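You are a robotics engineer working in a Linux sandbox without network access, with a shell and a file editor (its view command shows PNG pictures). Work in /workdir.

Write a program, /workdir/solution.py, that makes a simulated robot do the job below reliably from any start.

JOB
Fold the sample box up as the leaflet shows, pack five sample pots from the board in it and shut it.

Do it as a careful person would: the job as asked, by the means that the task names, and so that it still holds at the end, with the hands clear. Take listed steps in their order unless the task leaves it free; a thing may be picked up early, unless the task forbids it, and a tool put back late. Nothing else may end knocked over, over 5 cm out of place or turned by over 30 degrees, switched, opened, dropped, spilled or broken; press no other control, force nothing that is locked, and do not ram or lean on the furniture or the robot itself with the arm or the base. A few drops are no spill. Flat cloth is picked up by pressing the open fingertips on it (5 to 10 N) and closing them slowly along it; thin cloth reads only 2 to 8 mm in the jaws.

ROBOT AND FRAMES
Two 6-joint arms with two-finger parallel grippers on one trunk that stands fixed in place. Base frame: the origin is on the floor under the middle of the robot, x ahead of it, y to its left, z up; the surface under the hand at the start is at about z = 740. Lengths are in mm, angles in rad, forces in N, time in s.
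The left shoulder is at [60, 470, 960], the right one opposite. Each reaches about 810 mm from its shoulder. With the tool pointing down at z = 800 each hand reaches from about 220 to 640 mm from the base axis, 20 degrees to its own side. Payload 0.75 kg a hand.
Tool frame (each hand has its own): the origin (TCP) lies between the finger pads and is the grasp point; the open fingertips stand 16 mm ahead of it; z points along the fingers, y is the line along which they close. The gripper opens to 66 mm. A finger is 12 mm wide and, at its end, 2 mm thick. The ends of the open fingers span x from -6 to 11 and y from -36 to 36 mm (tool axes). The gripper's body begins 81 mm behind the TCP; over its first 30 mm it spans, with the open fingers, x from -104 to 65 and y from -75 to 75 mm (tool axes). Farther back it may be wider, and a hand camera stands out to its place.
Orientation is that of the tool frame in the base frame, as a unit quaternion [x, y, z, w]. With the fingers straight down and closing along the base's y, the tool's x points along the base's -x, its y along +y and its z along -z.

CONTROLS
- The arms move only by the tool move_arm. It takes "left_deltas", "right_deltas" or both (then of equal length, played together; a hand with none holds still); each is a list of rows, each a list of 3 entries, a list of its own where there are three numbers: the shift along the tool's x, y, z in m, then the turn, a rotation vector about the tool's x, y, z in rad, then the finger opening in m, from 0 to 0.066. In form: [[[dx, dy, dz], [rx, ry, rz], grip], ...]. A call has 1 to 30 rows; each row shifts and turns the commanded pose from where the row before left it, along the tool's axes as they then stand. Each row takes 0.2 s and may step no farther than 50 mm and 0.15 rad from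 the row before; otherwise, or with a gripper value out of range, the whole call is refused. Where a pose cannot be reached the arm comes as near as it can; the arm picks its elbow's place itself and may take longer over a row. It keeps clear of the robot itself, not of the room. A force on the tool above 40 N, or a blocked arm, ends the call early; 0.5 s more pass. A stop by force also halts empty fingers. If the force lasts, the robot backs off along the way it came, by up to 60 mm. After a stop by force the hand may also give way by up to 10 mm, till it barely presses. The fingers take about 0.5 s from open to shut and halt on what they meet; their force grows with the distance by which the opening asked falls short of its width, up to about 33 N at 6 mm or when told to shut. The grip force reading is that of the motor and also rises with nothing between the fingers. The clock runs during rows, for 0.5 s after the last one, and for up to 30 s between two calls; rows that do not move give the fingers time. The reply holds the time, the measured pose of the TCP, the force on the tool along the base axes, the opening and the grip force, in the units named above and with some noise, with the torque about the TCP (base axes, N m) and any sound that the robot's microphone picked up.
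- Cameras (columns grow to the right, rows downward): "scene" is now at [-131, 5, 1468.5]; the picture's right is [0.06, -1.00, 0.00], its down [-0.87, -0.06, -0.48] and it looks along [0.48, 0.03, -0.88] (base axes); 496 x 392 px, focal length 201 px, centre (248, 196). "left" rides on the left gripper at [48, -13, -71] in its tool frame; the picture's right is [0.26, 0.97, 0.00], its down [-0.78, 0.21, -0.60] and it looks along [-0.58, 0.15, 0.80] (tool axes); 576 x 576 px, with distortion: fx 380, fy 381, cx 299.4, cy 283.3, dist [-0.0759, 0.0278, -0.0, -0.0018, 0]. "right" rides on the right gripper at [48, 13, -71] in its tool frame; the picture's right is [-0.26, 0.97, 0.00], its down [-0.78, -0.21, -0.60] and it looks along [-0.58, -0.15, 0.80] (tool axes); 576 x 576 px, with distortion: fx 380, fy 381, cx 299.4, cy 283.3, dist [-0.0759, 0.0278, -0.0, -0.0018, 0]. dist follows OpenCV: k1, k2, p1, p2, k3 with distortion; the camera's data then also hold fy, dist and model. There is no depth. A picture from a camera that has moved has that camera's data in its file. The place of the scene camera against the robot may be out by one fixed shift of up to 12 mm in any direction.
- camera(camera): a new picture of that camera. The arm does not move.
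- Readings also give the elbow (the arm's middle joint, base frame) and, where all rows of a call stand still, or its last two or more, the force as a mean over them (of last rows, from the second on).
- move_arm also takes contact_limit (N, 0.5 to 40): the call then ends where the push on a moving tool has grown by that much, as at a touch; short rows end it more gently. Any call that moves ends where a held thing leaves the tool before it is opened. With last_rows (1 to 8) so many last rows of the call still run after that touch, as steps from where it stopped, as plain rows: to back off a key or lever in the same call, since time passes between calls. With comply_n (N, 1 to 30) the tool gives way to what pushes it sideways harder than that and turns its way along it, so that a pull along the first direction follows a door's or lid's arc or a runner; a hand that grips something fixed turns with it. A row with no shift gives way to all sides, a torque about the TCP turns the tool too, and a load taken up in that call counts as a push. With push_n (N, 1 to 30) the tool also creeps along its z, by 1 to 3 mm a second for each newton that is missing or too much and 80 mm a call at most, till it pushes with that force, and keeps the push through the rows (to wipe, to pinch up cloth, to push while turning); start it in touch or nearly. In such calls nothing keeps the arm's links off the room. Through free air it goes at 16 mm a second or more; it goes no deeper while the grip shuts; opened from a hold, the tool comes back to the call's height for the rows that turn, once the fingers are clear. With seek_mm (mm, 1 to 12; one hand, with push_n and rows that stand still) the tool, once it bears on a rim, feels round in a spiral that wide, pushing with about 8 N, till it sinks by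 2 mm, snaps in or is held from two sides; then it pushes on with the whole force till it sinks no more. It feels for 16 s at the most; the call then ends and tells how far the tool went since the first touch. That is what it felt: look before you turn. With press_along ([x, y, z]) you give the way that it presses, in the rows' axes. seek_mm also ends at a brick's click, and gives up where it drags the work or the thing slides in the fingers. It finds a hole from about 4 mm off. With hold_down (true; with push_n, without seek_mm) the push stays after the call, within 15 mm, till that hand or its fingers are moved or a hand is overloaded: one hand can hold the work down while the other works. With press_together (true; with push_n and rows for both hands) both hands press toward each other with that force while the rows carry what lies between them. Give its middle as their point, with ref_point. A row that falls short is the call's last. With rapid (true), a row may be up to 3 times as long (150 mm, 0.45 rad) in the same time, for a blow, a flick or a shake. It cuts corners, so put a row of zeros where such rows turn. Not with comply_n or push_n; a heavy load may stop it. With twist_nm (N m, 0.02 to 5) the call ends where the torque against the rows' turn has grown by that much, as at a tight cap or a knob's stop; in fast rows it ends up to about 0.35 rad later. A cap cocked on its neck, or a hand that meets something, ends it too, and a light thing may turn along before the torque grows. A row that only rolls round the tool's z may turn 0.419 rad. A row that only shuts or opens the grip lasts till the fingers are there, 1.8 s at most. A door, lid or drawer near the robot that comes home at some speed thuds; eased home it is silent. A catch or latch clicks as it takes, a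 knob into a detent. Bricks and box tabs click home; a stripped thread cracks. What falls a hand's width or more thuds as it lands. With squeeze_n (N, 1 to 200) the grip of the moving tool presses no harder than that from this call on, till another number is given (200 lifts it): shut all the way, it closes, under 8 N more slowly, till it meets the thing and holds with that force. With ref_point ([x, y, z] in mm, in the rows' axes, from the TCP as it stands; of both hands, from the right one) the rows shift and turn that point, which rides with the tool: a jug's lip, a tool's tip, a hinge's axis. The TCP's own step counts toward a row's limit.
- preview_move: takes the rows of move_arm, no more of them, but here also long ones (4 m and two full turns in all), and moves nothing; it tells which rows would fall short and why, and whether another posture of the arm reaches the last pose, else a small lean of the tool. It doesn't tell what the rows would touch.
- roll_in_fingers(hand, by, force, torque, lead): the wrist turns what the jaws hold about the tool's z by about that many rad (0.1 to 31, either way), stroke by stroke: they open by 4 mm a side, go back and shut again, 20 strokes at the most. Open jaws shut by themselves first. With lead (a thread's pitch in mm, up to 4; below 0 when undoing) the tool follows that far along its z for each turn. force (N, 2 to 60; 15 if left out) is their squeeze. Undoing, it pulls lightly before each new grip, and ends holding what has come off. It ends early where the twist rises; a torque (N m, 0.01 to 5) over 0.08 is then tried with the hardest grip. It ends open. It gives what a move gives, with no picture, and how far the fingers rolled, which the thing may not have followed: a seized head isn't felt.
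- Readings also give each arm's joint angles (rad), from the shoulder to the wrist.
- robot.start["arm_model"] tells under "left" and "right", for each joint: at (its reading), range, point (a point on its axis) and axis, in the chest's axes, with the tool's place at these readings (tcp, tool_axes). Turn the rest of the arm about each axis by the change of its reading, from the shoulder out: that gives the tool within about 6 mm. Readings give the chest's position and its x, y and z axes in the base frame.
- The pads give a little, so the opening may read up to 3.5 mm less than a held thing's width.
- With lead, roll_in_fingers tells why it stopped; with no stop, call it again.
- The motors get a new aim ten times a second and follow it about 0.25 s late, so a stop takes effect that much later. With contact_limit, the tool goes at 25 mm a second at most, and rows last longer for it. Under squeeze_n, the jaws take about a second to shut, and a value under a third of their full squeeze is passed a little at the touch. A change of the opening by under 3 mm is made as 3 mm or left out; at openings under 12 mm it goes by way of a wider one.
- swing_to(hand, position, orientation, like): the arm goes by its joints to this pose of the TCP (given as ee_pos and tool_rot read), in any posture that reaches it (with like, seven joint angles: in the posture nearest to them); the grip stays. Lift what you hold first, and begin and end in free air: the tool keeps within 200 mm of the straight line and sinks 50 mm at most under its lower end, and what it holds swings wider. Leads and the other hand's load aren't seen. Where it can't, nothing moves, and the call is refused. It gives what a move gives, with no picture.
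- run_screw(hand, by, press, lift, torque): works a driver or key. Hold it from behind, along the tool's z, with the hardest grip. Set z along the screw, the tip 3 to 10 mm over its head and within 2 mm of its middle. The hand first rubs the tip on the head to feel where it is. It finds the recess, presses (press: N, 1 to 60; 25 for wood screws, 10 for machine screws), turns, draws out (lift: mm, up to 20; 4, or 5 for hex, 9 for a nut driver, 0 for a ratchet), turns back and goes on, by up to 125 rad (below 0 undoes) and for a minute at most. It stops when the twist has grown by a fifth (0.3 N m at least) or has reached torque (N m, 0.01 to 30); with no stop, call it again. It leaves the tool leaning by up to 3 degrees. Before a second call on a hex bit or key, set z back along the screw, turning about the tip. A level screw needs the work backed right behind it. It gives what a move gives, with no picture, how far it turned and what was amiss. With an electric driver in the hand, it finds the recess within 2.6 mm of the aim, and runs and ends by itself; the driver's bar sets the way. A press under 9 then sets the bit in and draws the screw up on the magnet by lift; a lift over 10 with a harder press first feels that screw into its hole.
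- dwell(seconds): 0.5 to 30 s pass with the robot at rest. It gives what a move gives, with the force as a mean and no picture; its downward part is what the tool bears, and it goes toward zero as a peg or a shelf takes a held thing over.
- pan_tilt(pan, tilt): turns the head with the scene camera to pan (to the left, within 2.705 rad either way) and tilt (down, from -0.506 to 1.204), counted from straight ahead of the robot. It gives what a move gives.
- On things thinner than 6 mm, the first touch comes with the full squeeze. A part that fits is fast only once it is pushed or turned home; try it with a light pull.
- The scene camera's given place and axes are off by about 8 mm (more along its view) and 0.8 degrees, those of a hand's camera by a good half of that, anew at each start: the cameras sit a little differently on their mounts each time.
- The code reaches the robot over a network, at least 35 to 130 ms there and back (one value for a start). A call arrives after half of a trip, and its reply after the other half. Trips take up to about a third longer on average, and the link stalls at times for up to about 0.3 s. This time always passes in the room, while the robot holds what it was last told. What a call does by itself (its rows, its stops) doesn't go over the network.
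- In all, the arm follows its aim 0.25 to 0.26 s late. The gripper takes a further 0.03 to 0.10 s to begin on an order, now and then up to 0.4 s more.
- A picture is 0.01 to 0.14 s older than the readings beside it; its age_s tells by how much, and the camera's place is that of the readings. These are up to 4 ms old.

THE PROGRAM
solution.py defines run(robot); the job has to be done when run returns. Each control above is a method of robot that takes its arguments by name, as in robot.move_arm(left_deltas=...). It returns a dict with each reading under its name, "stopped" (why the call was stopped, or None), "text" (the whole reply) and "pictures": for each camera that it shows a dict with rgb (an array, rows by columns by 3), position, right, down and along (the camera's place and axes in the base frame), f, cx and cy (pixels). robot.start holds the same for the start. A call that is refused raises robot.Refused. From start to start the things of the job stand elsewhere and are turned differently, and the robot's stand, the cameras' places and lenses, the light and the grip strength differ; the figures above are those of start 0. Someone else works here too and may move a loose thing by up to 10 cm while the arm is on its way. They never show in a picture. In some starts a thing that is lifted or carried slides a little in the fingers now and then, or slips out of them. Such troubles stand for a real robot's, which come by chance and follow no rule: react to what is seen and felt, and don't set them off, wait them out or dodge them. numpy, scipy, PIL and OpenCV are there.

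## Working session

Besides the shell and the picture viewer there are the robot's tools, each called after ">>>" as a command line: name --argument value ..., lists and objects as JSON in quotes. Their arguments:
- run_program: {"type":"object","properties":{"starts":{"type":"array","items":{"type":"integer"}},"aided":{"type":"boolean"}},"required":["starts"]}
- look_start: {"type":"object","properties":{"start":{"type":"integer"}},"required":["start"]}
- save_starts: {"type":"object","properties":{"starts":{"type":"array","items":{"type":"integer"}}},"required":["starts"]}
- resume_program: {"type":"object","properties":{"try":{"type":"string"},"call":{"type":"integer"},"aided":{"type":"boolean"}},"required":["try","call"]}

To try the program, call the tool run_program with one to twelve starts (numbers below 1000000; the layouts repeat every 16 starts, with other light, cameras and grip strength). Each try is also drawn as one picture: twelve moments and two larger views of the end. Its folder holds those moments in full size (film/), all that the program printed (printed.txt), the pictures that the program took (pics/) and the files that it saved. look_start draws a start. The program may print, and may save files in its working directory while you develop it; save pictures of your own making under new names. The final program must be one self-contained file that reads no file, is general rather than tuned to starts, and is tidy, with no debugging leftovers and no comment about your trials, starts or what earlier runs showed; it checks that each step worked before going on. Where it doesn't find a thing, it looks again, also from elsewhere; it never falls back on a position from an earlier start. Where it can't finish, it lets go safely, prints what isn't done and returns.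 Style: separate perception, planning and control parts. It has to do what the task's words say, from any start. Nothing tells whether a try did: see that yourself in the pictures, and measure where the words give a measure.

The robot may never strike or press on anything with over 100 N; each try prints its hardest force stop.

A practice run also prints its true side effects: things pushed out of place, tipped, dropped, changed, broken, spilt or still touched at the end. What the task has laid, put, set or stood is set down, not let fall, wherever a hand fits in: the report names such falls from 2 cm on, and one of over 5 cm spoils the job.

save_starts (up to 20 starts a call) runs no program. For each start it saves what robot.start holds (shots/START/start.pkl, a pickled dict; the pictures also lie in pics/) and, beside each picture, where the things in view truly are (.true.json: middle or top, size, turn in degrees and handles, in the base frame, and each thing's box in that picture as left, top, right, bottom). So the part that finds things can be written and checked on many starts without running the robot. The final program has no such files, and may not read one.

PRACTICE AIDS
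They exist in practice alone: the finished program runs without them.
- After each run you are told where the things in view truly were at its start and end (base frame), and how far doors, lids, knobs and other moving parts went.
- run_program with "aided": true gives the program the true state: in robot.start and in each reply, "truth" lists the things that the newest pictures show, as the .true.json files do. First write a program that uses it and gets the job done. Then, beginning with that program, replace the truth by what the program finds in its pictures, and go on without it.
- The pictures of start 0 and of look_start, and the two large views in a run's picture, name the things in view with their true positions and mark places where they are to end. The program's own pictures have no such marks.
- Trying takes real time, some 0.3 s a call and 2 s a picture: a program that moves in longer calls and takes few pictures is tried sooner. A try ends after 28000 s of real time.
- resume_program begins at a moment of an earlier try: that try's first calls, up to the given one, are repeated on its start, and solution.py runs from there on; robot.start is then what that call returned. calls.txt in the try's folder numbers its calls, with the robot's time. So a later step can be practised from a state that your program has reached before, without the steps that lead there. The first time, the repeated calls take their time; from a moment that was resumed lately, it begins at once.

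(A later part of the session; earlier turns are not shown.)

```bash
cd /workdir && cat src/c_plan.py | head -520
```

```text
# ======================================================================================================================
# Planning: room for the arms
# ======================================================================================================================

WRIST_REACH, BODY_MARGIN, HAND_MARGIN, FINGER_MARGIN, AMPLE = 597.0, 8.0, 14.0, 2.0, 20.0


def joint_room(hand, joints):
    """For each posture, how far it is from the ends of the arm's range, in mm at the hand."""
    ends = np.minimum(joints - JOINT_RANGE[:, 0], JOINT_RANGE[:, 1] - joints).min(-1)
    upper = np.linalg.norm(UPPER_ARM)
    bend = joints[..., 2] - np.arctan2(UPPER_ARM[0], UPPER_ARM[2])
    stretch = np.sqrt(upper ** 2 + FOREARM ** 2 + 2 * upper * FOREARM * np.cos(bend))
    return np.minimum(200 * (ends - 0.09), WRIST_REACH - stretch)


def ball_room(balls, world, touching=(), leading=()):
    """For each posture, the mm that hand and forearm have to spare, but for panels that the fingers touch or lead along."""
    clear = np.where(ON_FINGER, np.inf, balls[..., 2] - TABLE_Z - CARD)
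    for solid in world.fixtures():
        clear = np.minimum(clear, solid.distance(balls))
    near = np.full_like(clear, np.inf)
    for name, solid in [*world.box.raised_solids().items(), *enumerate(world.contents())]:
        if name not in leading:
            near = np.minimum(near, np.where(ON_FINGER & (name in touching), np.inf, solid.distance(balls)))
    clear, near = clear - BALL_RADII, near - BALL_RADII
    return np.where(ON_FINGER, 3 * (np.minimum(clear, near) - FINGER_MARGIN),
                    np.minimum(clear - BODY_MARGIN, 3 * (near - 2 * FINGER_MARGIN))).min(-1)


def room_between(balls, others):
    """For each posture of one arm, the mm to spare from all the postures of the other."""
    gaps = cdist(balls.reshape(-1, 3), others.reshape(-1, 3)) - np.tile(BALL_RADII, others[..., 0, 0].size)
    return (gaps.min(-1).reshape(balls.shape[:-1]) - BALL_RADII).min(-1) - HAND_MARGIN


def park_joints(hand):
    waist = 40.0 if hand == 'left' else 0.0
    return solve_arm(hand, SHOULDER[hand] + vectors(200 * cosd(waist), 200 * sind(waist), 80), hand_rot(waist + 90))


def plan_travel(hand, start, goal, gap, world, others, laden=False):
    """Joint angles along a free way between two postures, lifting the arm as far as needed."""
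    def spare(joints):
        arm = Arm(hand, joints)
        balls = arm.balls(gap)
        rooms = [ball_room(balls, world), room_between(balls, others)]
        if laden:
            solids = [TABLE, *world.fixtures(), *world.box.solids().values()]
            rooms += [solid.distance(arm.tcp + arm.rot @ PADS) - 1.5 * POT_RADIUS for solid in solids]
        return np.min(rooms, axis=0)

    def lifted(joints, by):
        return joints - by * np.eye(6)[1]

    needed, park = min(6.0, spare(np.array([start, goal])).min() - 1), park_joints(hand)
    lifts = sorted(itertools.product((0, 0.12, 0.25, 0.4, 0.6), repeat=2), key=sum)
    routes = [[lifted(start, a), lifted(goal, b)] for a, b in lifts]
    routes += [[lifted(start, a), np.r_[start[0], park[1:3], start[3:]], np.r_[goal[0], park[1:3], goal[3:]], lifted(goal, b)]
               for a, b in lifts]
    for route in routes:
        if spare(polyline([start, *route, goal], 0.06)).min() >= needed:
            return polyline([start, *route, goal], 0.17)[1:]
    raise Trouble(f'there is no free way for the {hand} arm')


def leaning(hand, points, lean, roll):
    """Fingers down, the wrist leaning toward the arm's shoulder."""
    x, y, _ = np.moveaxis(SHOULDER[hand] - points, -1, 0)
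    return hand_rot(np.degrees(np.arctan2(y, x)), lean) @ turn(2, roll)


def plan_view(hand, seat, points, distance, world, others, near, taken=()):
    """A posture in which the hand's camera sees most of these points, from another side than in the views already taken."""
    target = points.mean(0)
    lean, roll, factor = grid(np.arange(-30, 46, 7.5), np.arange(-180, 180, 15.0), [0.8, 1.0, 1.25]).T
    rots = leaning(hand, target, lean, roll)
    along = rots @ seat.rot[:, 2]
    tcps = target - along * (distance * factor)[:, None] - rots @ seat.origin
    joints = solve_arm(hand, tcps, rots)
    rays = unit((points - tcps[:, None]) @ rots - seat.origin)
    fingers = hand_balls(FULL_GAP)[BALL_SIDES != 0] - seat.origin
    hidden = ((fingers ** 2).sum(-1) - (rays @ fingers.T) ** 2 < (HAND_BALLS[BALL_SIDES != 0, 3] + 3) ** 2).any(-1)
    seen = ~hidden & (np.abs(rays @ seat.rot[:, :2]).max(-1) < 0.7 * rays @ seat.rot[:, 2])
    merit = (80 * seen.mean(-1) - 60 * np.hypot(along[:, 0], along[:, 1]) ** 2 - 50 * np.abs(factor - 1)
             - 4 * np.abs(joints - near).max(-1))
    for view in taken:
        merit += 25 * np.minimum(np.linalg.norm(rots[:, :, 0] - view.carrier().rot[:, 0], axis=-1), 1.4)
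    reachable = np.flatnonzero(joint_room(hand, joints) > 5)
    balls = Arm(hand, joints[reachable]).balls(FULL_GAP)
    free = reachable[(ball_room(balls, world) > 12) & (room_between(balls, others) > 10)
                     & (balls[..., 2].min(-1) > TABLE_Z + 70)]
    return joints[free[np.argmax(merit[free])]] if len(free) else None


# ======================================================================================================================
# Planning: the strokes of each step, in the frame of the box
# ======================================================================================================================

@dataclass(eq=False)
class Way:
    """One way to do a step: named strokes, the panels that the fingers touch, and the panel angles passed through."""
    strokes: dict
    touching: tuple = ()
    stages: tuple = ({},)
    held_on: tuple = ()
    cost: float = 0.0
    frame: Frame = field(default_factory=lambda: Frame.flat(0, 0, 0))
    leading: tuple = ()
    partners: tuple = ()

    def __post_init__(self):
        self.outline = sum((s[np.unique(np.linspace(0, len(s) - 1, 4).astype(int))] for s in self.strokes.values()),
                           next(iter(self.strokes.values()))[0]).placed(self.frame)


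@dataclass
class Plan:
    """A way and the hand that takes it; for the other hand, a pose that holds the box down or a plan of its own."""
    way: Way
    hand: str
    merit: float
    hold: Stroke = None
    partner: 'Plan' = None


def on_flap(radius, angle, inward=0.0):
    """In the frame of a crease, a point of its flap."""
    return vectors(-radius * cosd(angle) + inward * sind(angle), 0, CARD / 2 + radius * sind(angle) + inward * cosd(angle))


def level_tilt(gap, clear=0.0):
    """The tilt at which one finger stands on the card and the other is so far off the table."""
    return -np.degrees(np.arcsin((CARD - clear) / gap))


def seating(flip, lean, beyond=6.0):
    """One finger comes down on the table beyond a flap's edge, and the hand rocks onto the other, behind the crease."""
    outer = vectors(BEHIND - FULL_GAP, 0, 0)
    rots = hand_rot(0, level_tilt(FULL_GAP) + np.array([-SEAT_ROCK, 0, SEAT_ROCK, SEAT_ROCK]), lean, flip)
    above = np.r_[vectors(-beyond, 0, [75, 45, 22, 12, 7]), ramp([-beyond, 0, 7], 7 * Z, 4)]
    return {'descend': Stroke.of_tip(outer + above, rots[0], FULL_GAP, -flip),
            'outer seat': Stroke.of_tip(outer, rots[0], FULL_GAP, -flip),
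            'inner seat': Stroke.of_tip(vectors(BEHIND, 0, CARD), rots[1:], FULL_GAP, flip, force=-SEAT_PUSH * Z)}


def pumping(length, flip, lean):
    """The outer finger takes the flap by its edge, and the hand rocks on the inner one to lift it.

    The flap keeps a part of each lift, so that the next one, from the next of these angles, takes it higher."""
    push, strokes = -17 * Z, {}
    for number, start in enumerate(FLAP_LIFTS):
        anchor = vectors(2 if number else BEHIND, 0, CARD)
        to_edge = on_flap(length, start + np.r_[np.linspace(0, 2.1, 8), 2.8, 4, ramp(4, PUMP, 4)], -CARD / 2) - anchor
        slopes, width = np.degrees(np.arctan2(to_edge[:, 2], -to_edge[:, 0])), np.linalg.norm(to_edge, axis=1)
        tilts = slopes - slopes[0] + level_tilt(width[0], TIP_CLEAR + start / 15)
        gaps = width * cosd(slopes - tilts)
        closing = np.r_[FULL_GAP, ramp(FULL_GAP, gaps[0], 5), [gaps[0]] * 3]
        opening = np.minimum(gaps[-1] + 3 + 5 * np.arange(9), FULL_GAP)
        strokes[f'pinch {number}'] = Stroke.of_tip(
            anchor, hand_rot(0, level_tilt(closing, TIP_CLEAR + start / 15), lean, flip), closing, flip,
            np.where(closing > gaps[0], closing, gaps[0] - OVERCLOSE), push)
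        rock = Stroke.of_tip(anchor, hand_rot(0, tilts[1:], lean, flip), gaps[1:], flip, gaps[1:] - OVERCLOSE, push)
        ease = Stroke.of_tip(anchor, hand_rot(0, np.linspace(tilts[-1], 2, 9), lean, flip), opening, flip)
        strokes.update({f'rock {number}': rock, f'ease {number}': (rock[[-1, -1]] + ease).pushing(LIGHT_PUSH)})
    return strokes


def forking(length, flip, lean):
    """From the end of the prising, one finger goes under the lifted flap, the other comes down on it, and they shut."""
    tilt, gap, depth = -30.0, 34.0, 20.0
    upward, across = vectors(sind(tilt), 0, cosd(tilt)), vectors(cosd(tilt), 0, -sind(tilt))
    beside = on_flap(length, 19, -CARD / 2) - 3 * across
    under = beside - upward * (beside[2] - 3) / upward[2]
    share, rot = np.linspace(0, 1, 9)[1:], hand_rot(0, tilt, lean, flip)
    fork = Stroke.of_tip(np.linspace(vectors(4 - FULL_GAP, 0, 9), under, 9)[1:],
                         hand_rot(0, 4 + (tilt - 4) * share, lean, flip), FULL_GAP + (gap - FULL_GAP) * share ** 2, -flip)
    inner = on_flap(length - depth, np.array([28, 28, 39, 50, 60, 60, 60]), CARD / 2)
    meet = Stroke.of_tip(np.linspace(under + across * gap, inner[0], 6)[1:-1], rot, np.linspace(gap, 14, 6)[1:-1], flip)
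    shut = Stroke.of_tip(inner, rot, [14, 14, 10, 6, CARD, CARD, CARD], flip, [14, 14, 10, 6, 0, 0, 0])
    return {'fork': fork, 'shut': meet + shut}, length - depth


def swinging(radius, start, end, flip, lean, gap=0.0):
    angles = ramp(start, end, 6)
    return Stroke.of_tip(on_flap(radius, angles), hand_rot(0, angles - 90, lean, flip), gap)


def creasing(start, behind, points, overclose, flip, lean):
    """With a standing flap between the fingers, one goes down behind it and the other presses it over by these points."""
    anchor, push = vectors(behind, 0, CARD), -18 * Z
    over = Stroke.of_tip(anchor + 10 * Z, hand_rot(0, 3, lean, flip), FULL_GAP, flip)
    to_flap = np.r_[vectors([-64], 0, [3]), points - anchor]
    gaps = np.linalg.norm(to_flap, axis=1)
    crease = Stroke.of_tip(anchor, hand_rot(0, np.degrees(np.arctan2(to_flap[:, 2], -to_flap[:, 0])), lean, flip), gaps, flip,
                           gaps - overclose, push)
    part = Stroke.of_tip(np.linspace(start, anchor + 10 * Z, 7)[1:], hand_rot(0, np.linspace(-15, 3, 7)[1:], lean, flip),
                         np.minimum(np.linspace(0, 80, 7)[1:], FULL_GAP), flip)
    return {'part': part, 'anchor': over.shifted(-10 * Z), 'crease': crease,
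            'leave': replace(crease, grip=gaps + 4)[np.r_[-1, len(gaps) - 1:0:-2]].pushing(LIGHT_PUSH) + over + over.onward(70 * Z, 20)}


SEAT_ROCK, SEAT_PUSH, SEAT_LEVER, TIP_CLEAR, BEHIND = 2.2, 12.0, 56.0, 0.25, 5.0
PUMP, OVERCLOSE, SWING, EAR_PEAK, LIGHT_PUSH = 43.0, 11.0, 128.0, 147.0, -10 * Z
FLAP_PEAKS = {'left side': 158.0, 'right side': 158.0, 'left lid wing': 172.0,
              'right lid wing': 172.0, 'lid flap': 116.0, 'inner wall': 80.0}
FLAP_LIFTS, HEM_TILT, HEM_ANCHOR = (0, 17), 40.0, 8.0
LEANS = (0, -12, 12, -24, 24)


def rest_angle(peak):
    """Where a crease springs back to."""
    return 0.65 * (peak - 11)


@functools.cache
def flap_ways(name):
    """Ways to fold a flap while its parent lies flat."""
    panel, peak, ways = PANELS[name], FLAP_PEAKS[name], []
    angles, swing = ramp(70, peak, 8), min(peak, SWING)
    points = np.r_[vectors([-14], 0, [17]), on_flap(np.linspace(24, 30, len(angles)), angles, -CARD / 2)]
    for along, flip, lean in itertools.product((0, -22, 22), (1, -1), LEANS):
        fork, radius = forking(panel.length, flip, lean)
        strokes = {**seating(flip, lean), **pumping(panel.length, flip, lean), **fork,
                   'fold': swinging(radius, 60, swing, flip, lean), 'return': swinging(radius, swing, rest_angle(swing), flip, lean)}
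        if peak > swing:
            strokes.update(creasing(on_flap(radius, rest_angle(swing)), 46, points, 0, flip, lean))
        else:
            opened = strokes['return'][[-1] * 3].opened(34)
            strokes['leave'] = opened + opened.onward(-60 * opened.rot[0, :, 2], 20)
        ways.append(Way(strokes, (name,), ({name: 60}, {name: swing}), (), abs(along) / 8 + abs(lean) / 3,
                        panel.frame @ Frame.flat(0, along, 0)))
    return tuple(ways)


def hemming(flip, lean):
    """One finger stands on the front wall, the other takes the narrow wall top along as the hand tilts.

    They shut fully only once the wall top is too steep for the inner one to slide up on it."""
    def anchored(tilts, gaps, grips, newtons):
        return Stroke.of_tip(vectors(HEM_ANCHOR, 0, CARD), hand_rot(0, tilts, lean, flip), gaps, flip, grips, -newtons * Z)

    width = HEM_ANCHOR + PANELS['wall top'].length + CARD / 2
    gaps, opening = np.r_[ramp(FULL_GAP, width, 5), [width] * 3], np.linspace(12, 24, 9)
    first, tilts = ramp(-4, HEM_TILT, 3), ramp(-6, HEM_TILT, 3)
    standing, above = anchored(3, FULL_GAP, FULL_GAP, 0), anchored(-6, 24, 24, 0).shifted(8 * Z)
    return {'descend': standing[[0] * 3].shifted(vectors(0, 0, [75, 45, 15])), 'anchor': standing,
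            'close': anchored(np.interp(gaps, [width, 40], [-4, 1]), gaps, np.where(gaps > width, gaps, width - 8), 18),
            'first hem': anchored(first, np.linspace(width, width - 3, len(first)), width - 8, 18),
            'draw': anchored(HEM_TILT, np.r_[ramp(width - 3, 7, 2), 7, 7], 0, 18),
            'ease': anchored(np.linspace(HEM_TILT, -6, 9), opening - 3, opening, 10),
            'shut': anchored(-6, [20, 16, 12, 8, 8, 8], [20, 16, 12, 8, 4, 4], 18),
            'hem': anchored(tilts, 7, 4.0 * (tilts < 5), 18),
            'leave': above + above.opened(40).shifted(5 * X).onward(70 * Z, 20)}


@functools.cache
def hem_ways():
    """Ways to crease the wall top while the front wall lies flat and the inner wall stands up."""
    return tuple(Way(hemming(flip, lean), ('wall top', 'inner wall'), ({}, {'wall top': 90}), (), abs(along) / 8 + abs(lean) / 3,
                     PANELS['wall top'].frame @ Frame.flat(0, along, 0))
                 for along, flip, lean in itertools.product((0, -15, 15), (1, -1), LEANS[:3]))


@functools.cache
def ear_ways(name):
    """One finger stands inside the ear, and the other comes round it from outside and takes the ear along.

    The first sweep keeps the finger flat on the ear, so that it cannot push the side wall over and jam the ear."""
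    ear, side = PANELS[name], PANELS[PANELS[name].parent]
    outward, onward = -side.frame.rot[:, 0], -ear.frame.rot[:, 0]
    corner, push = vectors(side.crease[0], ear.crease[1], CARD), -16 * Z

    def beside_ear(radius, angle, clear):
        radius, angle, clear = (np.reshape(value, (-1, 1)) for value in (radius, angle, clear))
        return (corner + radius * (cosd(angle) * onward - sind(angle) * outward)
                + clear * (sind(angle) * onward + cosd(angle) * outward))

    def sweeping(radius, start, end, least, flip):
        angles = np.r_[[start] * 3, ramp(start, end, 7)]
        anchor = beside_ear(radius, end, -CARD / 2)[0]
        outer = beside_ear(np.maximum(radius * cosd(end - angles), least), angles, np.r_[28, 20, 13, np.linspace(7, 0, len(angles) - 3)])
        x, y, _ = (anchor - outer).T
        gaps = np.minimum(np.hypot(x, y), FULL_GAP)
        return Stroke.of_tip(anchor, hand_rot(np.degrees(np.arctan2(y, x)), np.interp(gaps, [5, 40], [0, 4]), 0, flip), gaps, flip)

    ways = []
    for flip in (1, -1):
        sweeps = [sweeping(*sweep, flip) for sweep in EAR_SWEEPS]
        strokes = {'descend': sweeps[0][[0] * 3].shifted(vectors(0, 0, [75, 45, 15]))}
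        for number, (sweep, onward_sweep) in enumerate(zip(sweeps, sweeps[1:] + [None])):
            back = sweep[[-1, -1, -2, -3, -4, -5, -6, -8, -10, 1, 0, 0]].pushing(LIGHT_PUSH)
            if onward_sweep:
                above = Stroke.of_tip(np.linspace(sweep.tip[0], onward_sweep.tip[0], 5) + 10 * Z, Slerp([0, 4], Rotation.from_matrix(
                    [sweep.rot[0], onward_sweep.rot[0]]))(range(5)).as_matrix(), FULL_GAP, flip)
            else:
                above = back.onward(70 * Z, 18).pushing(0)
            strokes.update({f'anchor {number}': sweep[0], f'return {number}': back + above,
                            f'sweep {number}': (sweep + replace(sweep[[-1] * 2], grip=np.zeros(2))).pushing(push)})
        ways.append(Way(strokes, (name, ear.parent), tuple({name: angle} for angle in (0, 60, EAR_PEAK))))
    return tuple(ways)


EAR_SWEEPS = ((47, 0, 56, 26), (40, 26, 110, 30), (50, 58, EAR_PEAK, 30))
FRONT = ('front wall', 'wall top', 'inner wall', 'left front ear', 'right front ear')
SIDES = ('left side', 'right side')
LID = ('back wall', 'lid', 'left lid wing', 'right lid wing', 'lid flap')
ROLLED = dict.fromkeys(FRONT + SIDES, 90.0)
RIDGE = 53.5


def rolling(flip, lean):
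    """The outer finger stands the front wall up, the inner one takes the inner wall down, and both squeeze it home."""
    angles = np.r_[14, 22, ramp(22, 90, 6)]
    tilts = np.interp(angles, [20, 60], [2, 20])
    ridge = on_flap(RIDGE, angles, -CARD / 2)
    outer = ridge - np.interp(angles, [14, 90], [8, 14])[:, None] * vectors(sind(tilts), 0, cosd(tilts))
    stand = Stroke.of_tip(outer, hand_rot(0, tilts, lean, flip), FULL_GAP, -flip, force=np.outer(angles / 90, 5 * X))
    tilts = ramp(20, -30, 6)
    rear = Stroke.of_tip(vectors(-CARD / 2 - 14 * sind(np.maximum(tilts, 0)), 0, np.linspace(43, 45, len(tilts))),
                         hand_rot(0, tilts, lean, flip), FULL_GAP, -flip, force=3 * X)

    def outside(heights, tilts, gaps, grips, inward, down):
        return Stroke.of_tip(vectors(-CARD / 2, 0, heights), hand_rot(0, tilts, lean, flip), gaps, -flip, grips,
                             vectors(inward, 0, np.negative(down)))

    gaps, tilts, heights, down = polyline([(FULL_GAP, -30, 45, 0), (35, -30, 45, 0), (35, -3, 44, 4), (36, 2, 30, 5), (36, 2, 9, 3)], 4).T
    closing = np.r_[ramp(36, 10, 2), 10, 10, 10]
    opened = outside(12, [4, 2, 0], 34, 34, 0, 0)
    return {'stand': stand, 'rear': rear, 'roll': outside(heights, tilts, gaps, gaps, 3, down),
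            'squeeze': outside(9, np.interp(closing, [10, 26], [-1, 2]), closing, np.minimum(closing, 2 * closing - 26), 3, 3),
            'shear': outside(9, np.r_[ramp(-2, 7, 1.5), 7, 7], 10, 0, 3, 6),
            'regrip': outside(9, [6, 3, 0, -3, -3, -3, -3, -3], [14] * 4 + [10] * 4, [14] * 4 + [0] * 4, 0, 0),
            'leave': opened + opened.onward(70 * Z, 20)}


@functools.cache
def front_ways():
    """Ways to lift the front wall by the ridge that the folded inner wall makes, and to roll it over the ears."""
    ways = []
    for along, flip, lean in itertools.product((0, -15, 15), (1, -1), LEANS[:3]):
        strokes = {**seating(flip, lean, 14), **pumping(RIDGE - 3, flip, lean), **rolling(flip, lean)}
        ways.append(Way(strokes, FRONT, ({}, {'front wall': 35}, ROLLED), LID[:-1], abs(along) / 8 + abs(lean) / 3,
                        PANELS['front wall'].frame @ Frame.flat(0, along, 0), FRONT))
    return tuple(ways)


@functools.cache
def wall_ways(name, angle=80.0):
    """Ways to take hold of a side wall that stands at about this angle, and to leave it upright."""
    ways = []
    for along, flip, lean in itertools.product((0, -30, 30), (1, -1), (0, -20, 20)):
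        descend = Stroke.of_tip(on_flap(30, angle) + vectors(0, 0, [60, 35, 15, 0]), hand_rot(0, angle - 90, lean, flip), 40)
        upright = swinging(30, angle, 90 if angle == 90 else 97, flip, lean)
        opened = upright[[-1] * 3].opened(34)
        strokes = {'descend': descend, 'hold': descend[[-1] * 4].opened(0),
                   'leave': upright + upright[[-1] * 3] + opened + opened.onward(60 * Z, 20)}
        ways.append(Way(strokes, (name,), cost=abs(along) / 8 + abs(lean) / 3, frame=PANELS[name].frame @ Frame.flat(0, along, 0)))
    return tuple(ways)


@functools.cache
def drag_ways():
    """Ways to drag the flat blank with a fingertip."""
    ways = []
    for heading, y in itertools.product(range(0, 360, 45), (30, 60)):
        descend = Stroke.of_tip(vectors(0, y, CARD + np.array([170, 120, 70, 40, 20, 10])), hand_rot(heading))
        ways.append(Way({'descend': descend, 'hold': descend[-1].shifted(-10 * Z), 'leave': descend[:1:-1]}))
    return tuple(ways)


def grip_ways(box):
    """Ways to move the box: by a side wall if one stands."""
    angle = 90.0 if box.angles['front wall'] > 50 else 80.0
    return sum((wall_ways(name, angle) for name in SIDES if box.angles[name] > 50), ()) or drag_ways()


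def on_lid(wall, lid):
    """The frame that takes points of the flat lid to where they are at these angles of back wall and lid."""
    return PANELS['back wall'].folded(wall) @ PANELS['lid'].folded(lid)


@functools.cache
def back_ways():
    """Ways to raise the back wall by a wing of the lid, which swivels between the fingertips."""
    def holding(side, flip, angles, leans):
        pivots = [on_lid(min(angle, 90), max(angle - 90, 0)).out([side * PANELS['lid'].outline[0, 0], 210, 30]) for angle in angles]
        return Stroke.of_pads(np.array(pivots), hand_rot(180, 0, leans, flip))

    ways, angles = [], np.r_[0, ramp(0, 102, 4)]
    for side, flip, leans in itertools.product((1, -1), (1, -1), ((0, 40), (20, 46), (-20, 40))):
        rise = holding(side, flip, angles, np.interp(angles, angles[[0, -1]], leans))
        sink = rise[::-1][:int((angles > BACK_REST).sum())]
        opened = sink[[-1] * 3].opened(34)
        strokes = {'descend': rise[[0] * 4].opened(40).shifted(np.outer([-70, -45, -20, 0], rise.rot[0, :, 2])),
                   'hold': rise[[0] * 4], 'rise': rise[1:], 'sink': sink,
                   'leave': opened + opened.onward(-60 * opened.rot[0, :, 2], 20)}
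        ways.append(Way(strokes, (), ({}, {'back wall': 45}, {'back wall': 90, 'lid': 12}), FRONT[:3], abs(leans[0]) / 10, leading=LID))
    return tuple(ways)


def lid_top(slope, along):
    """A point on the outside of the lid, so far from its hinge, while the back wall stands."""
    return vectors(0, 74 - along * cosd(slope) + CARD / 2 * sind(slope), 50.7 + along * sind(slope) + CARD / 2 * cosd(slope))


@functools.cache
def tuck_ways():
    """Ways for the hand in front: it keeps the box from sliding, then takes the lid by its edge and tucks the flap in."""
    ways = []
    for (tilt, gap, inmost), flip, lean in itertools.product(((-25, 35, 104), (-15, 40, 97)), (1, -1), (0, -15, 15, -28, 28)):
        def fork(points, tilts=tilt):
            return Stroke.of_tip(points, hand_rot(90, tilts, lean, flip), gap, flip)

        edge = inmost + 26
        around = polyline([(0, -84, 38), (0, -102, 60), (0, -100, 125), lid_top(32, edge) + 20 * Z, lid_top(32, edge)], 12)
        pressed = fork(lid_top(np.array([7, 5, 3.5, 2, 1, 0.5]), 128))
        strokes = {'descend': fork(polyline([(0, -92, 110), (0, -86, 38), (0, -77, 36)], 15), -38),
                   'take': fork(around, np.interp(range(len(around)), [3, 9], [-38, tilt])) + fork(lid_top(ramp(32, 25, 2), edge)),
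                   'push': fork(lid_top(np.linspace(25, 21, 9), np.linspace(edge, inmost, 9))),
                   'tuck': fork(lid_top(ramp(21, 13, 2), inmost + np.array([0, 0, 1, 2]))),
                   'slip': fork(lid_top(np.linspace(12.5, 9, 6), np.linspace(inmost + 6, 128, 6))),
                   'press': pressed, 'leave': pressed.onward(20 * Z, 4) + pressed.shifted(20 * Z).onward(60 * Z, 20)}
        ways.append(Way(strokes, FRONT, ({'back wall': 90, 'lid': 65},), cost=abs(lean) / 5, leading=LID))
    return tuple(ways)


@functools.cache
def lid_ways():
    """Ways for the hand behind: one finger sweeps back wall and lid over, and the other ends as a stop behind the wall."""
    ways, walls, slopes = [], ramp(40, 90, 5), ramp(90, 32, 4)
    rising = np.r_[vectors(0, [235, 225, 210], [100, 102, 105]), vectors(0, 74 + 170 * cosd(walls), CARD / 2 + 170 * sind(walls))]
    points = np.r_[rising, lid_top(slopes, np.interp(slopes, [32, 60, 90], [56, 110, 121]))]
    tilts = np.r_[np.full(len(rising), 20), np.interp(slopes, [32, 60], [36, 20])]
    gaps = np.r_[np.linspace(20, FULL_GAP, len(rising)), np.full(len(slopes), FULL_GAP)]
    behind = vectors(0, [79, 76, 74, 73.5], 40)
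    _, across, up = (lid_top(32, 54) - behind).T
    for flip, lean in itertools.product((1, -1), (0, -15, 15, -28, 28)):
        sweep = Stroke.of_tip(points, hand_rot(90, tilts, lean, flip), gaps, -flip)
        stop = Stroke.of_tip(behind, hand_rot(90, np.degrees(np.arctan2(up, -across)), lean, flip), np.hypot(across, up), flip)
        strokes = {'descend': sweep[[0] * 5].shifted(vectors(0, 0, np.linspace(100, 0, 5))), 'sweep': sweep + stop,
                   'leave': stop.onward(12 * Y, 4) + stop.shifted(12 * Y).onward(70 * Z, 18)}
        ways.append(Way(strokes, (), ({}, {'back wall': 90}, SHUT), cost=abs(lean) / 5, leading=LID, partners=tuck_ways()))
    return tuple(ways)


SHUT = dict.fromkeys(LID, 90.0)
BACK_REST = 50.0
HOLD_SPOTS = {'back wall': grid([-80, 0, 80], [105], [CARD]), 'lid': grid([-80, 0, 80], [150, 195, 240], [CARD]),
              'left lid wing': grid([-116], [175, 220], [CARD]), 'right lid wing': grid([116], [175, 220], [CARD]),
              'wall top': grid([-80, -40, 0, 40, 80], [-70.5], [52.4])}


def hold_spots(way):
    return np.concatenate([spots for name, spots in HOLD_SPOTS.items() if name in way.held_on])


def plan_hold(hand, world, way, others):
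    """The best pose in which a hand can press the box on the table while the other hand takes its way."""
    spots = hold_spots(way)
    spot, lean, roll = grid(np.arange(len(spots)), [0, 15, 30, 42], [0, 45, 90, 135, 180, -135, -90, -45]).T
    points = world.box.frame.out(spots[spot.astype(int)])
    poses = Stroke.of_tip(points, leaning(hand, points, lean, roll))
    joints = solve_arm(hand, poses.tcp, poses.rot)
    spare, cost = joint_room(hand, joints), lean / 8 + np.linalg.norm(spots, axis=1)[spot.astype(int)] / 40 + np.abs(joints[:, 5])
    for stage in (*way.stages, None):
        left = np.flatnonzero(spare >= 0)
        if not len(left):
            return None, -np.inf
        balls = Arm(hand, joints[left]).balls(0.0)
        spare[left] = np.minimum(spare[left], room_between(balls, others) if stage is None else ball_room(balls, world.bent(stage), way.held_on))
    best = np.argmax(np.where(spare >= 0, np.minimum(spare, AMPLE) - cost, -np.inf))
    return (poses[int(best)], spare[best]) if spare[best] >= 0 else (None, -np.inf)


def rim_room(world, stages):
    """The mm that the moving panels have to spare from the other things while they pass through these stages."""
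    rim = np.concatenate([world.box.bent(stage).rim(25, stage) for stage in stages])
    rim = rim[rim[:, 2] > TABLE_Z + 2 * CARD]
    return min(solid.distance(rim).min() for solid in world.fixtures()) - BODY_MARGIN if len(rim) else np.inf


def partner_room(plan, world, others):
    """The mm that the hand with this plan has to spare, from the other arm as well."""
    if plan is None:
        return -np.inf
    path = plan.way.outline.placed(world.box.frame)
    balls = Arm(plan.hand, solve_arm(plan.hand, path.tcp, path.rot)).balls(path.gap)
    return min(plan.merit + plan.way.cost, room_between(balls, others).min() + HAND_MARGIN / 2)


def choose(ways, world, enough=np.inf, hands=HANDS):
    """The best plan that these ways offer where the box now is, or the first with enough room; None if there is none."""
    ranked, box_room = [], rim_room(world, ways[0].stages)
    for way, hand in itertools.product(ways, hands) if box_room >= 0 else ():
        path = way.outline.placed(world.box.frame)
        joints = solve_arm(hand, path.tcp, path.rot)
        spare = min(joint_room(hand, joints).min(), box_room, AMPLE, *-3 * TABLE.distance(path.tip[path.tip[:, 2] < TABLE_Z + 5]))
        if spare >= 0 and np.abs(np.diff(joints, axis=0)).max() < np.pi:
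            ranked.append((spare - way.cost, spare, way, hand, joints))
    best, partners = None, {}
    for merit, spare, way, hand, joints in sorted(ranked, key=lambda entry: -entry[0]):
        if best and (best.merit >= merit or best.merit + best.way.cost >= enough):
            break
        balls, hold = Arm(hand, joints).balls(way.outline.gap), None
        spare = min(spare, *(ball_room(balls, world.bent(stage), way.touching, way.leading).min() for stage in way.stages))
        if way.held_on and spare >= 0:
            hold, hold_room = plan_hold(OTHER[hand], world, way, balls)
            spare = min(spare, hold_room)
        if way.partners and spare >= 0:
            if hand not in partners:
                partners[hand] = choose(way.partners, world, enough, [OTHER[hand]])
            spare = min(spare, partner_room(partners[hand], world, Arm(hand, joints[-5]).balls(FULL_GAP)))
        if spare >= 0 and (not best or spare - way.cost > best.merit):
            best = Plan(way, hand, spare - way.cost, hold, partners.get(hand))
    return best
```

```bash
cd /workdir && sed -n 521,800p src/c_plan.py; cat src/d_control.py
```

```text
# ======================================================================================================================
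# Planning: where the box has to stand for a step, and how it gets there
# ======================================================================================================================

MAP_CORNER, MAP_CELL, MAP_SIZE = np.array([-150.0, -700.0]), 5.0, np.array([250, 350])
YAW_TO_MM, PASSING_ROOM, GOOD_ROOM, HOLDER_REACH, FAR_AWAY = 3.0, 14.0, 8.0, 700.0, (5000, 0, 0)
REACH_RADII, REACH_YAWS = np.arange(100, 900, 20.0), np.arange(-180, 181, 7.5)


def thinned(points, spacing):
    """One low and one high point, at most, of each square of this size."""
    return points[np.unique(np.c_[np.round(points[:, :2] / spacing), points[:, 2] > 20], axis=0, return_index=True)[1]]


class Floor:
    """Where on the table the box has room in its present shape, and the shortest ways to there."""

    def __init__(self, world, may_turn):
        cells = MAP_CORNER + MAP_CELL * grid(*map(np.arange, MAP_SIZE))
        layers = [np.min([solid.distance(vectors(*cells.T, TABLE_Z + height)) for solid in world.fixtures()], axis=0)
                  for height in (2, 40)]
        self.map = np.reshape(layers, (2, *MAP_SIZE))
        self.rim = thinned(world.box.frame.into(world.box.rim(20)), 14)
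        here, self.step = world.box.place, 15.0 if may_turn else 6.0
        axes = [now + self.step * np.arange(min(0, np.ceil((low - now) / self.step)), max(0, (high - now) // self.step) + 1)
                for now, (low, high) in zip(here, [(280, 660), (-150, 600)])]
        axes.append(here[2] + np.arange(0, 360 if may_turn else 1, self.step / YAW_TO_MM))
        self.places = grid(*axes)
        self.start = int(np.argmin(np.linalg.norm(self.places - here, axis=1)))
        self.room, overhang = self.survey(self.rim, self.places)
        toll = (1 + np.maximum(PASSING_ROOM - self.room, 0) / 2 + np.maximum(30 - self.room, 0) / 30 + overhang / 100
                + np.maximum(GOOD_ROOM - reach_at(grip_ways(world.box), self.places), 0))
        self.lengths, self.before = dijkstra(self.link(list(map(len, axes)), toll), directed=False, indices=self.start,
                                             return_predecessors=True)

    def work_room(self, box, way, places):
        """For each place, a guess at the room that the raised panels and the hand leave in a step."""
        rim = box.frame.into(np.concatenate([box.bent(stage).rim(25, stage) for stage in way.stages]))
        wrists = way.outline.tcp - 90 * way.outline.rot[..., 2]
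        return np.minimum(self.survey(thinned(rim[rim[:, 2] > 20], 20), places)[0] - BODY_MARGIN,
                          self.survey(thinned(wrists, 30), places)[0] - 35)

    def survey(self, rim, places):
        """For each place, the mm between points of the box and the other things, and how far they overhang the table."""
        rooms, overhangs = [], []
        for some in np.array_split(places, len(places) // 4000 + 1):
            points = rim[:, :2] @ np.swapaxes(turn(2, some[:, 2])[:, :2, :2], 1, 2) + some[:, None, :2]
            cells = np.clip(np.round((points - MAP_CORNER) / MAP_CELL).astype(int), 0, MAP_SIZE - 1)
            rooms.append(self.map[(rim[:, 2] > 20).astype(int), cells[..., 0], cells[..., 1]].min(-1, initial=99))
            overhangs.append((np.abs(points - TABLE.frame.origin[:2]) - TABLE.half[:2]).max((1, 2), initial=0))
        return np.concatenate(rooms), np.concatenate(overhangs)

    def link(self, shape, toll):
        free, nodes = self.room >= min(self.room[self.start] - 2, 1), np.arange(len(toll)).reshape(shape)
        pairs = [(nodes[1:], nodes[:-1], 1), (nodes[:, 1:], nodes[:, :-1], 1), (nodes[1:, 1:], nodes[:-1, :-1], 1.4),
                 (nodes[1:, :-1], nodes[:-1, 1:], 1.4), (nodes, np.roll(nodes, 1, axis=2), 1)]
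        one, other, length = (np.concatenate([np.broadcast_to(pair[i], pair[0].shape).ravel() for pair in pairs]) for i in range(3))
        kept = free[one] & free[other]
        return coo_matrix(((self.step * length * (toll[one] + toll[other]) / 2)[kept], (one[kept], other[kept])), (len(toll),) * 2)

    def path_to(self, node):
        """Places from where the box is to one of the places, in as few straight legs as leave it the room."""
        nodes = [node]
        while nodes[0] != self.start:
            nodes.insert(0, self.before[nodes[0]])
        corners, scale = self.places[nodes], np.array([1, 1, YAW_TO_MM])
        corners[:, 2] = np.unwrap(corners[:, 2], period=360)
        path, first = [corners[:1]], 0
        while first < len(nodes) - 1:
            for last in range(len(nodes) - 1, first, -1):
                leg = ramp(corners[first] * scale, corners[last] * scale, 12) / scale
                if self.survey(self.rim, leg)[0].min() >= min(self.room[nodes[first:last + 1]].min(), PASSING_ROOM) - 1:
                    break
            path.append(leg)
            first = last
        return np.concatenate(path)


@functools.cache
def reach_table(ways):
    """The room that an arm has in the best of these ways, by distance and yaw of the box as seen from its shoulder."""
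    places = grid(SHOULDER['left'][0] + REACH_RADII, SHOULDER['left'][1:2], REACH_YAWS)
    rots, origins = turn(2, places[:, 2:]), vectors(places[:, :1], places[:, 1:2], TABLE_Z)
    best = np.full(len(places), -40.0)
    for way in sorted(ways, key=lambda way: way.cost):
        marks, chosen = np.c_[way.outline.tcp, 200 * way.outline.rot.reshape(-1, 9)], [0]
        for _ in range(6):
            chosen.append(np.argmax(cdist(marks, marks[chosen]).min(-1)))
        poses, open_ = way.outline[sorted(chosen)], best < AMPLE - way.cost
        joints = solve_arm('left', rotate(rots[open_], poses.tcp) + origins[open_], rots[open_] @ poses.rot)
        spare = np.where(np.ptp(joints[..., 3:], axis=1).max(-1) < 3.6, joint_room('left', joints).min(-1), -40)
        best[open_] = np.maximum(best[open_], np.minimum(spare, 2 * AMPLE) - way.cost)
    return best.reshape(len(REACH_RADII), -1)


def reach_at(ways, places, hands=HANDS):
    """A quick guess at the merit of the best plan for each of many places of the box."""
    best = np.full(len(places), -np.inf)
    for hand in hands:
        x, y = (places[:, :2] - SHOULDER[hand][:2]).T
        at = [(np.hypot(x, y) - REACH_RADII[0]) / np.diff(REACH_RADII)[0],
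              (wrap(places[:, 2] - np.degrees(np.arctan2(y, x))) - REACH_YAWS[0]) / np.diff(REACH_YAWS)[0]]
        merit = map_coordinates(reach_table(ways), at, order=1, mode='nearest')
        if ways[0].held_on:
            spots = hold_spots(ways[0])[:, :2] @ np.swapaxes(turn(2, places[:, 2])[:, :2, :2], 1, 2) + places[:, None, :2]
            merit = np.minimum(merit, HOLDER_REACH - np.linalg.norm(spots - SHOULDER[OTHER[hand]][:2], axis=-1).min(-1))
        if ways[0].partners:
            merit = np.minimum(merit, reach_at(ways[0].partners, places, [OTHER[hand]]))
        best = np.maximum(best, merit)
    return best


def plan_station(world, agenda, tries=60):
    """A path to the place from which most of the coming steps can be done. The agenda lists groups of steps in order."""
    def worth(merits):
        total, onward, merits = 0.0, True, iter(merits)
        for group in agenda:
            group = np.array([next(merits) for _ in group])
            total = total + onward * (np.clip(group / GOOD_ROOM, 0, 1) * (1 + np.clip(group, 0, AMPLE) / 100)).sum(0)
            onward = onward & (group >= GOOD_ROOM).all(0)
        return total

    floor, steps = Floor(world, bool(world.box.raised_solids())), sum(agenda, [])
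    nodes = np.flatnonzero(np.isfinite(floor.lengths))
    places, tolls = floor.places[nodes], floor.lengths[nodes] / 1500 + np.maximum(1 - floor.room[nodes] / PASSING_ROOM, 0)
    guesses, stages = [], itertools.accumulate((step.result for step in steps), Box.bent, initial=world.box)
    for step, box in zip(steps, stages):
        guesses.append(np.minimum(reach_at(step.ways, places), floor.work_room(box, step.ways[0], places)))
    guesses = np.array(guesses)
    hopes, best, best_worth = np.where(worth(guesses) > 0, worth(guesses) - tolls, -np.inf), None, -np.inf
    for attempt in range(tries):
        at = np.argmax(hopes)
        if hopes[at] <= best_worth + attempt / tries:
            break
        merits, there = np.full(len(steps), -1.0), world.at(places[at])
        for number, step in enumerate(steps):
            hoped = np.r_[merits[:number], guesses[number:, at]]
            if worth(hoped) > worth(np.r_[merits[:number], -1, hoped[number + 1:]]):
                plan = choose(step.ways, there, AMPLE - 5)
                merits[number] = max(plan.merit, 0.5) if plan else -1
            there = there.bent(step.result)
        if worth(merits) > 0 and worth(merits) - tolls[at] > best_worth:
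            best, best_worth = nodes[at], worth(merits) - tolls[at]
        apart = np.hypot(np.linalg.norm(places[:, :2] - places[at, :2], axis=1), YAW_TO_MM * wrap(places[:, 2] - places[at, 2]))
        hopes -= (hopes[at] - worth(merits) + tolls[at]) * np.exp(-(apart / 70) ** 2)
        hopes[apart < 25] = -np.inf
    return None if best is None else floor.path_to(best)


def plan_slide(world, path):
    """The hold with which the box can be moved farthest along a path, and the part of the path that it allows."""
    best, rots = (1, np.inf, None), turn(2, path[:, 2])
    for way, hand in itertools.product(grip_ways(world.box), HANDS):
        held = way.strokes['hold'][-1].placed(way.frame)
        joints = solve_arm(hand, rotate(rots, held.tcp) + vectors(*path[:, :2].T, TABLE_Z), rots @ held.rot)
        spare = np.where(np.abs(np.diff(joints, axis=0, prepend=joints[:1])).max(-1) < 0.6, joint_room(hand, joints), -1)
        if spare[:2].min() < 0 or not choose([way], world.at(path[0]), hands=[hand]):
            continue
        spare = np.minimum(spare, ball_room(Arm(hand, joints).balls(34.0), world.at(FAR_AWAY)))
        for count in range(np.argmax(np.r_[spare, -1] < 0), 1, -1):
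            merit = min(spare[:count].min(), AMPLE) - way.cost
            if (count, merit) > best[:2] and choose([way], world.at(path[count - 1]), hands=[hand]):
                best = (count, merit, Plan(way, hand, merit))
    return best[2], path[:best[0]]


@dataclass
class Step:
    """A step of the folding: its panels, the angles at which it leaves them, and the least that will do."""
    name: str
    kind: str
    panels: tuple
    result: dict
    least: tuple

    @property
    def ways(self):
        for_panel = {'flap': flap_ways, 'ear': ear_ways, 'wall': wall_ways}
        if self.kind in for_panel:
            return for_panel[self.kind](self.panels[0])
        return {'hem': hem_ways, 'front': front_ways, 'back': back_ways, 'lid': lid_ways}[self.kind]()

    def holds(self, box):
        return all(box.angles[name] >= least for name, least in zip(self.panels, self.least))


def flap_step(name, angle):
    return Step(name, 'flap', (name,), {name: angle}, (angle - 15,))


FOLDING = [[flap_step(name, 86.0) for name in SIDES],
           [Step(name, 'ear', (name,), {name: 85.0, PANELS[name].parent: 80.0}, (76,)) for name in PANELS if 'ear' in name],
           [flap_step('inner wall', 44.0)],
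           [Step('wall top', 'hem', ('wall top',), {'wall top': 52.0, 'inner wall': 42.0}, (40,))],
           [Step(f'{name} upright', 'wall', (name,), {name: 85.0}, (78,)) for name in SIDES],
           [Step('front wall', 'front', ('front wall',), ROLLED, (80,))],
           [flap_step('left lid wing', 100.0), flap_step('right lid wing', 100.0), flap_step('lid flap', 66.0)],
           [Step('back wall', 'back', ('back wall', 'lid'), {'back wall': 41.0, 'lid': 2.0}, (30,))]]
CLOSING = [[Step('lid', 'lid', ('back wall', 'lid', 'lid flap'), SHUT, (80, 80))]]


# ======================================================================================================================
# Planning: the pots
# ======================================================================================================================

POT_SPOTS = np.array([(-52, 27), (52, 27), (0, 0), (-52, -27), (52, -27)], float)
GRIP_HEADINGS, GRIP_LEANS = np.arange(-180, 180, 15.0), np.array([0.0, -12, 12, -24, 24, -34, 34])
GRIP_HEIGHT, HOVER, RELEASE_GAP = 18.0, 80.0, 49.0


@dataclass
class Carry:
    """A hand, the feet of a pot before and after it is carried, and the poses of the hand as seen from each."""
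    hand: str
    start: np.ndarray
    goal: np.ndarray
    pick: Stroke
    place: Stroke
    merit: float


def pot_grips(gap):
    headings, leans = grid(GRIP_HEADINGS, GRIP_LEANS).T
    return Stroke.of_pads(GRIP_HEIGHT * Z, hand_rot(headings, 0, leans), gap)


def rate_grips(hand, foot, gap, world):
    """The merit of each grip on a pot that stands here, by heading and lean."""
    grips = pot_grips(gap).shifted(foot)
    joints = solve_arm(hand, grips.tcp + np.linspace(0, HOVER, 3)[:, None, None] * Z, grips.rot)
    spare = np.where(np.ptp(joints, axis=0).max(-1) < 1, joint_room(hand, joints).min(0), -1)
    reached = spare >= 0
    if reached.any():
        spare[reached] = np.minimum(spare[reached], ball_room(Arm(hand, joints[:, reached]).balls(gap), world).min(0))
    merit = np.where(spare >= 0, np.minimum(spare, AMPLE) - np.abs(joints[0, :, 5]), -np.inf)
    return merit.reshape(len(GRIP_HEADINGS), -1) - np.abs(GRIP_LEANS) / 4


def plan_carry(hand, world, start, goal):
    """The pot keeps upright if the hand leans alike at both ends."""
    world = world.without(start)
    picks, places = rate_grips(hand, start, FULL_GAP, world), rate_grips(hand, goal, RELEASE_GAP, world)
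    merits = np.minimum(picks.max(0), places.max(0))
    lean = int(np.argmax(merits))
    pick, place = (int(np.argmax(rated[:, lean])) * len(GRIP_LEANS) + lean for rated in (picks, places))
    return Carry(hand, start, goal, pot_grips(FULL_GAP)[pick], pot_grips(RELEASE_GAP)[place], merits[lean])


def plan_packing(world):
    """The next carry: of a pot into the box, or else to a free place where the arm nearer to the box can take it over."""
    def distance(hand, point):
        return np.linalg.norm(point[:2] - SHOULDER[hand][:2])

    free = [world.box.frame.out([*spot, CARD]) for spot in POT_SPOTS
            if all(np.linalg.norm(spot - taken) > 2 * POT_RADIUS + 3 for taken in world.packed)]
    near, far = sorted(HANDS, key=lambda hand: distance(hand, world.box.frame.origin))
    pots, fallback = sorted(world.pots, key=lambda pot: distance(near, pot)), []
    for hand, pot in itertools.product((near, far), pots):
        for goal in sorted(free, key=lambda goal: -distance(OTHER[hand], goal)):
            fallback.append(plan_carry(hand, world, pot, goal))
            if fallback[-1].merit >= GOOD_ROOM:
                return fallback[-1]
    solids = [*world.fixtures()[2:], *world.box.solids().values()]
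    stops = [world.foot(x, y) for x, y in grid(np.arange(270, 600, 25.0), np.arange(-200, 250, 25.0))]
    stops = [stop for stop in stops if min(solid.distance(stop + 10 * Z) for solid in solids) > 2.6 * POT_RADIUS
             and np.ptp([world.foot(*stop[:2] + 1.3 * POT_RADIUS * way)[2] for way in grid((-1, 1), (-1, 1))]) == 0]
    for stop in sorted(stops, key=lambda stop: max(distance(hand, stop) for hand in HANDS))[:12] if pots else ():
        onward = max((plan_carry(near, world, stop, goal).merit for goal in free), default=-np.inf)
        relay = plan_carry(far, world, pots[0], stop)
        fallback.append(replace(relay, merit=min(relay.merit, onward)))
        if fallback[-1].merit >= GOOD_ROOM:
            break
    best = max(fallback, key=lambda carry: carry.merit, default=None)
    return best if best and np.isfinite(best.merit) else None


# ======================================================================================================================
# Control
# ======================================================================================================================

SAG = np.array([0.0, 2.1, 2.0, 6.0, 3.0, 0.0]) / 1000
FRICTION = np.array([0.3, 5.6, 4.5, 2.3, 3.3, 2.5]) / 1000
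FRICTION_PER_LOAD = np.array([0.0, 1.0, 1.0, 5.0, 3.0, 0.0]) / 1000
ROW_SHIFT, ROW_TURN, ROW_JOINT, ROWS_PER_CALL, MOST_PAUSES, MOST_ERROR = 42.0, 0.14, 0.17, 30, 8, 9.0


@dataclass
class Servo:
    """What is known of one arm: the joint angles ordered and aimed at, and the way that each joint last went."""
    ordered: np.ndarray
    aim: np.ndarray
    grip: float
    drift: np.ndarray = field(default_factory=lambda: np.zeros(6))
    in_step: bool = False


class Rig:
    """Moves the soft arms to true poses, allowing for their calibration, sag, friction and load."""

    def __init__(self, robot):
        self.robot, self.reading, self.clicks = robot, robot.start, 0
        self.calibration = first_calibrations(robot.start)
        self.servo = {hand: Servo(self.read_joints(hand), self.read_joints(hand), self.gap(hand)) for hand in HANDS}

    def forget_calibration(self):
        self.calibration = first_calibrations(self.robot.start)

    def read_joints(self, hand):
        return read_joints(self.reading, hand)

    def joints(self, hand):
        return self.read_joints(hand) + self.calibration[hand].joints

    def gap(self, hand):
        return read_gap(self.reading, hand)

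    def balls(self, hand):
        return Arm(hand, self.joints(hand)).balls(self.gap(hand))[None]

    def force(self, hand):
        return np.array(self.reading[hand + '_ft_force'], float)

    def torque(self, hand):
        return np.array(self.reading[hand + '_torque'], float)

    def pose(self, hand, side=0):
        """Where the hand truly is, as a stroke of one pose."""
        arm, gap = Arm(hand, self.joints(hand)), self.gap(hand)
        tip = arm.tcp + self.calibration[hand].shift + arm.rot @ fingertip(arm.rot, side, gap)
        return Stroke.of_tip(tip, arm.rot, gap, side, self.servo[hand].grip)

    def locate(self, hand, stroke):
        """Where the point of the hand truly is that the stroke's last pose has as its tip."""
        now = self.pose(hand)
        return now.tcp[0] + now.rot[0] @ stroke.rot[-1].T @ (stroke.tip[-1] - stroke.tcp[-1])

    def within_reach(self, hand, stroke):
        return joint_room(hand, solve_arm(hand, stroke.tcp - self.calibration[hand].shift, stroke.rot)) > -15

    def follow(self, hand, stroke, **options):
        """Plays a stroke; tells whether it ran to its end."""
        calibration = self.calibration[hand]
        if not self.within_reach(hand, stroke).all():
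            raise Trouble(f'a pose is beyond the reach of the {hand} arm')
        joints = solve_arm(hand, stroke.tcp - calibration.shift, stroke.rot)
        load = Arm(hand, joints).torques(stroke.tip - calibration.shift, stroke.force)
        return self.follow_joints(hand, joints, stroke.grip, load, **options)

    def follow_joints(self, hand, joints, grips, load=0.0, carrying=False, **options):
        """Unless a thing is being carried, it is no reason to stop that the fingers lose touch."""
        servo, other = self.servo[hand], self.servo[OTHER[hand]]
        orders, grips = self.orders_for(hand, joints, load), np.broadcast_to(grips, len(joints))
        done, pauses = 0, 0
        while done < len(orders):
            rows, served, kept = [], [], other.ordered
            for number in range(done, len(orders)):
                more = self.rows_between(hand, servo.ordered, orders[number], grips[number])
                if len(rows) + len(more) > ROWS_PER_CALL and rows:
                    break
                rows, served = rows + more, served + [number] * len(more)
                servo.ordered, servo.grip = orders[number], float(grips[number])
            done = served[-1] + 1
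            if not self.call('move_arm', **{hand + '_deltas': rows}, **options):
                row, pauses = re.search(r'row (\d+).*left the tool', self.reading['stopped']), pauses + 1
                if carrying or not row or pauses > MOST_PAUSES:
                    return False
                self.restore(OTHER[hand], kept)
                done = min(served[int(row[1]) - 1] + 1, len(orders) - 1)
        return True

    def orders_for(self, hand, joints, load):
        servo, aims = self.servo[hand], joints - self.calibration[hand].joints
        weights = Arm(hand, joints).weight_torques()
        orders = aims + load / JOINT_STIFFNESS - SAG * weights
        for aim, order, weight in zip(aims, orders, weights):
            servo.drift, servo.aim = np.clip(servo.drift + (aim - servo.aim) / 0.004, -1, 1), aim
            order += servo.drift * (FRICTION + FRICTION_PER_LOAD * np.abs(weight))
        return np.clip(orders, JOINT_RANGE[:, 0] + 0.002, JOINT_RANGE[:, 1] - 0.002)

    def restore(self, hand, order):
        """Gives a hand back the order that a stop has taken from it."""
        servo = self.servo[hand]
        rows, servo.ordered = self.rows_between(hand, servo.ordered, order, servo.grip), order
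        self.call('move_arm', **{hand + '_deltas': rows})

    @staticmethod
    def rows_between(hand, start, end, grip):
        for count in itertools.count(max(1, int(np.ceil(np.abs(end - start).max() / ROW_JOINT)))):
            arm = Arm(hand, np.linspace(start, end, count + 1))
            back = np.swapaxes(arm.rot[:-1], 1, 2)
            shifts, turns = rotate(back, np.diff(arm.tcp, axis=0)), to_rotvec(back @ arm.rot[1:])
            if np.linalg.norm(shifts, axis=1).max() <= ROW_SHIFT and np.linalg.norm(turns, axis=1).max() <= ROW_TURN:
                return [[list(shift / 1000), list(by), float(grip) / 1000] for shift, by in zip(shifts, turns)]

    def call(self, control, **arguments):
        try:
            self.reading = getattr(self.robot, control)(**arguments)
        except self.robot.Refused as refusal:
            for hand in HANDS:
                self.lose_step(hand)
            raise Trouble(f'{control} was refused: {refusal}') from None
        self.clicks += str(self.reading.get('heard')).count('click')
        if self.reading['stopped']:
            for hand in HANDS:
                self.lose_step(hand)
        return not self.reading['stopped']

    def lose_step(self, hand):
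        """After a stop the robot holds the arm where it is, without pushing; its aim is no longer known exactly."""
        servo, joints = self.servo[hand], self.read_joints(hand)
        servo.ordered, servo.in_step = joints - SAG * Arm(hand, self.joints(hand)).weight_torques(), False

    def regain_step(self, hand):
        """In free air, sets the robot's aim to the one on record, which rows can only change by steps."""
        servo = self.servo[hand]
        if not servo.in_step:
            arm = Arm(hand, servo.ordered)
            servo.in_step = self.call('swing_to', hand=hand, position=arm.tcp.tolist(),
                                      orientation=Rotation.from_matrix(arm.rot).as_quat().tolist())

    def move(self, hand, stroke, **options):
        if not self.follow(hand, stroke, **options):
            raise Trouble(f'the {hand} hand was stopped: {self.reading["stopped"]}')

    def wait(self, seconds):
        self.call('dwell', seconds=seconds)

    def touch(self, hand, stroke):
        """Follows a stroke that ends on a level surface, and sets the hand's height by it; tells the error found."""
        calibration = self.calibration[hand]
        self.move(hand, stroke)
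        error = self.locate(hand, stroke)[2] - stroke.tip[-1, 2]
        if abs(error) > MOST_ERROR:
            raise Trouble(f'the {hand} hand has not come down where it should')
        calibration.shift, self.servo[hand].aim = calibration.shift - Z * error, self.read_joints(hand)
        return error

    def press(self, hand, pose, newtons):
        """Feels for the level surface that the pose names, from just above it, and presses a fingertip on it."""
        calibration, shift = self.calibration[hand], self.calibration[hand].shift
        try:
            error = self.touch(hand, pose[[0] * 3].shifted(vectors(0, 0, [6, 3, 1])) + pose.pushing(-3 * Z))
            error += self.touch(hand, pose[[0, 0]].pushing(-newtons * Z))
            if abs(error) > MOST_ERROR or self.force(hand)[2] < newtons / 4:
                raise Trouble(f'the {hand} hand does not press where it should')
        except Trouble:
            calibration.shift = shift
            raise

    def picture(self, camera):
        self.wait(0.5)
        reply = self.robot.camera(camera=camera)
        return View(camera, reply['pictures'][camera], self.reading, self.calibration)
```

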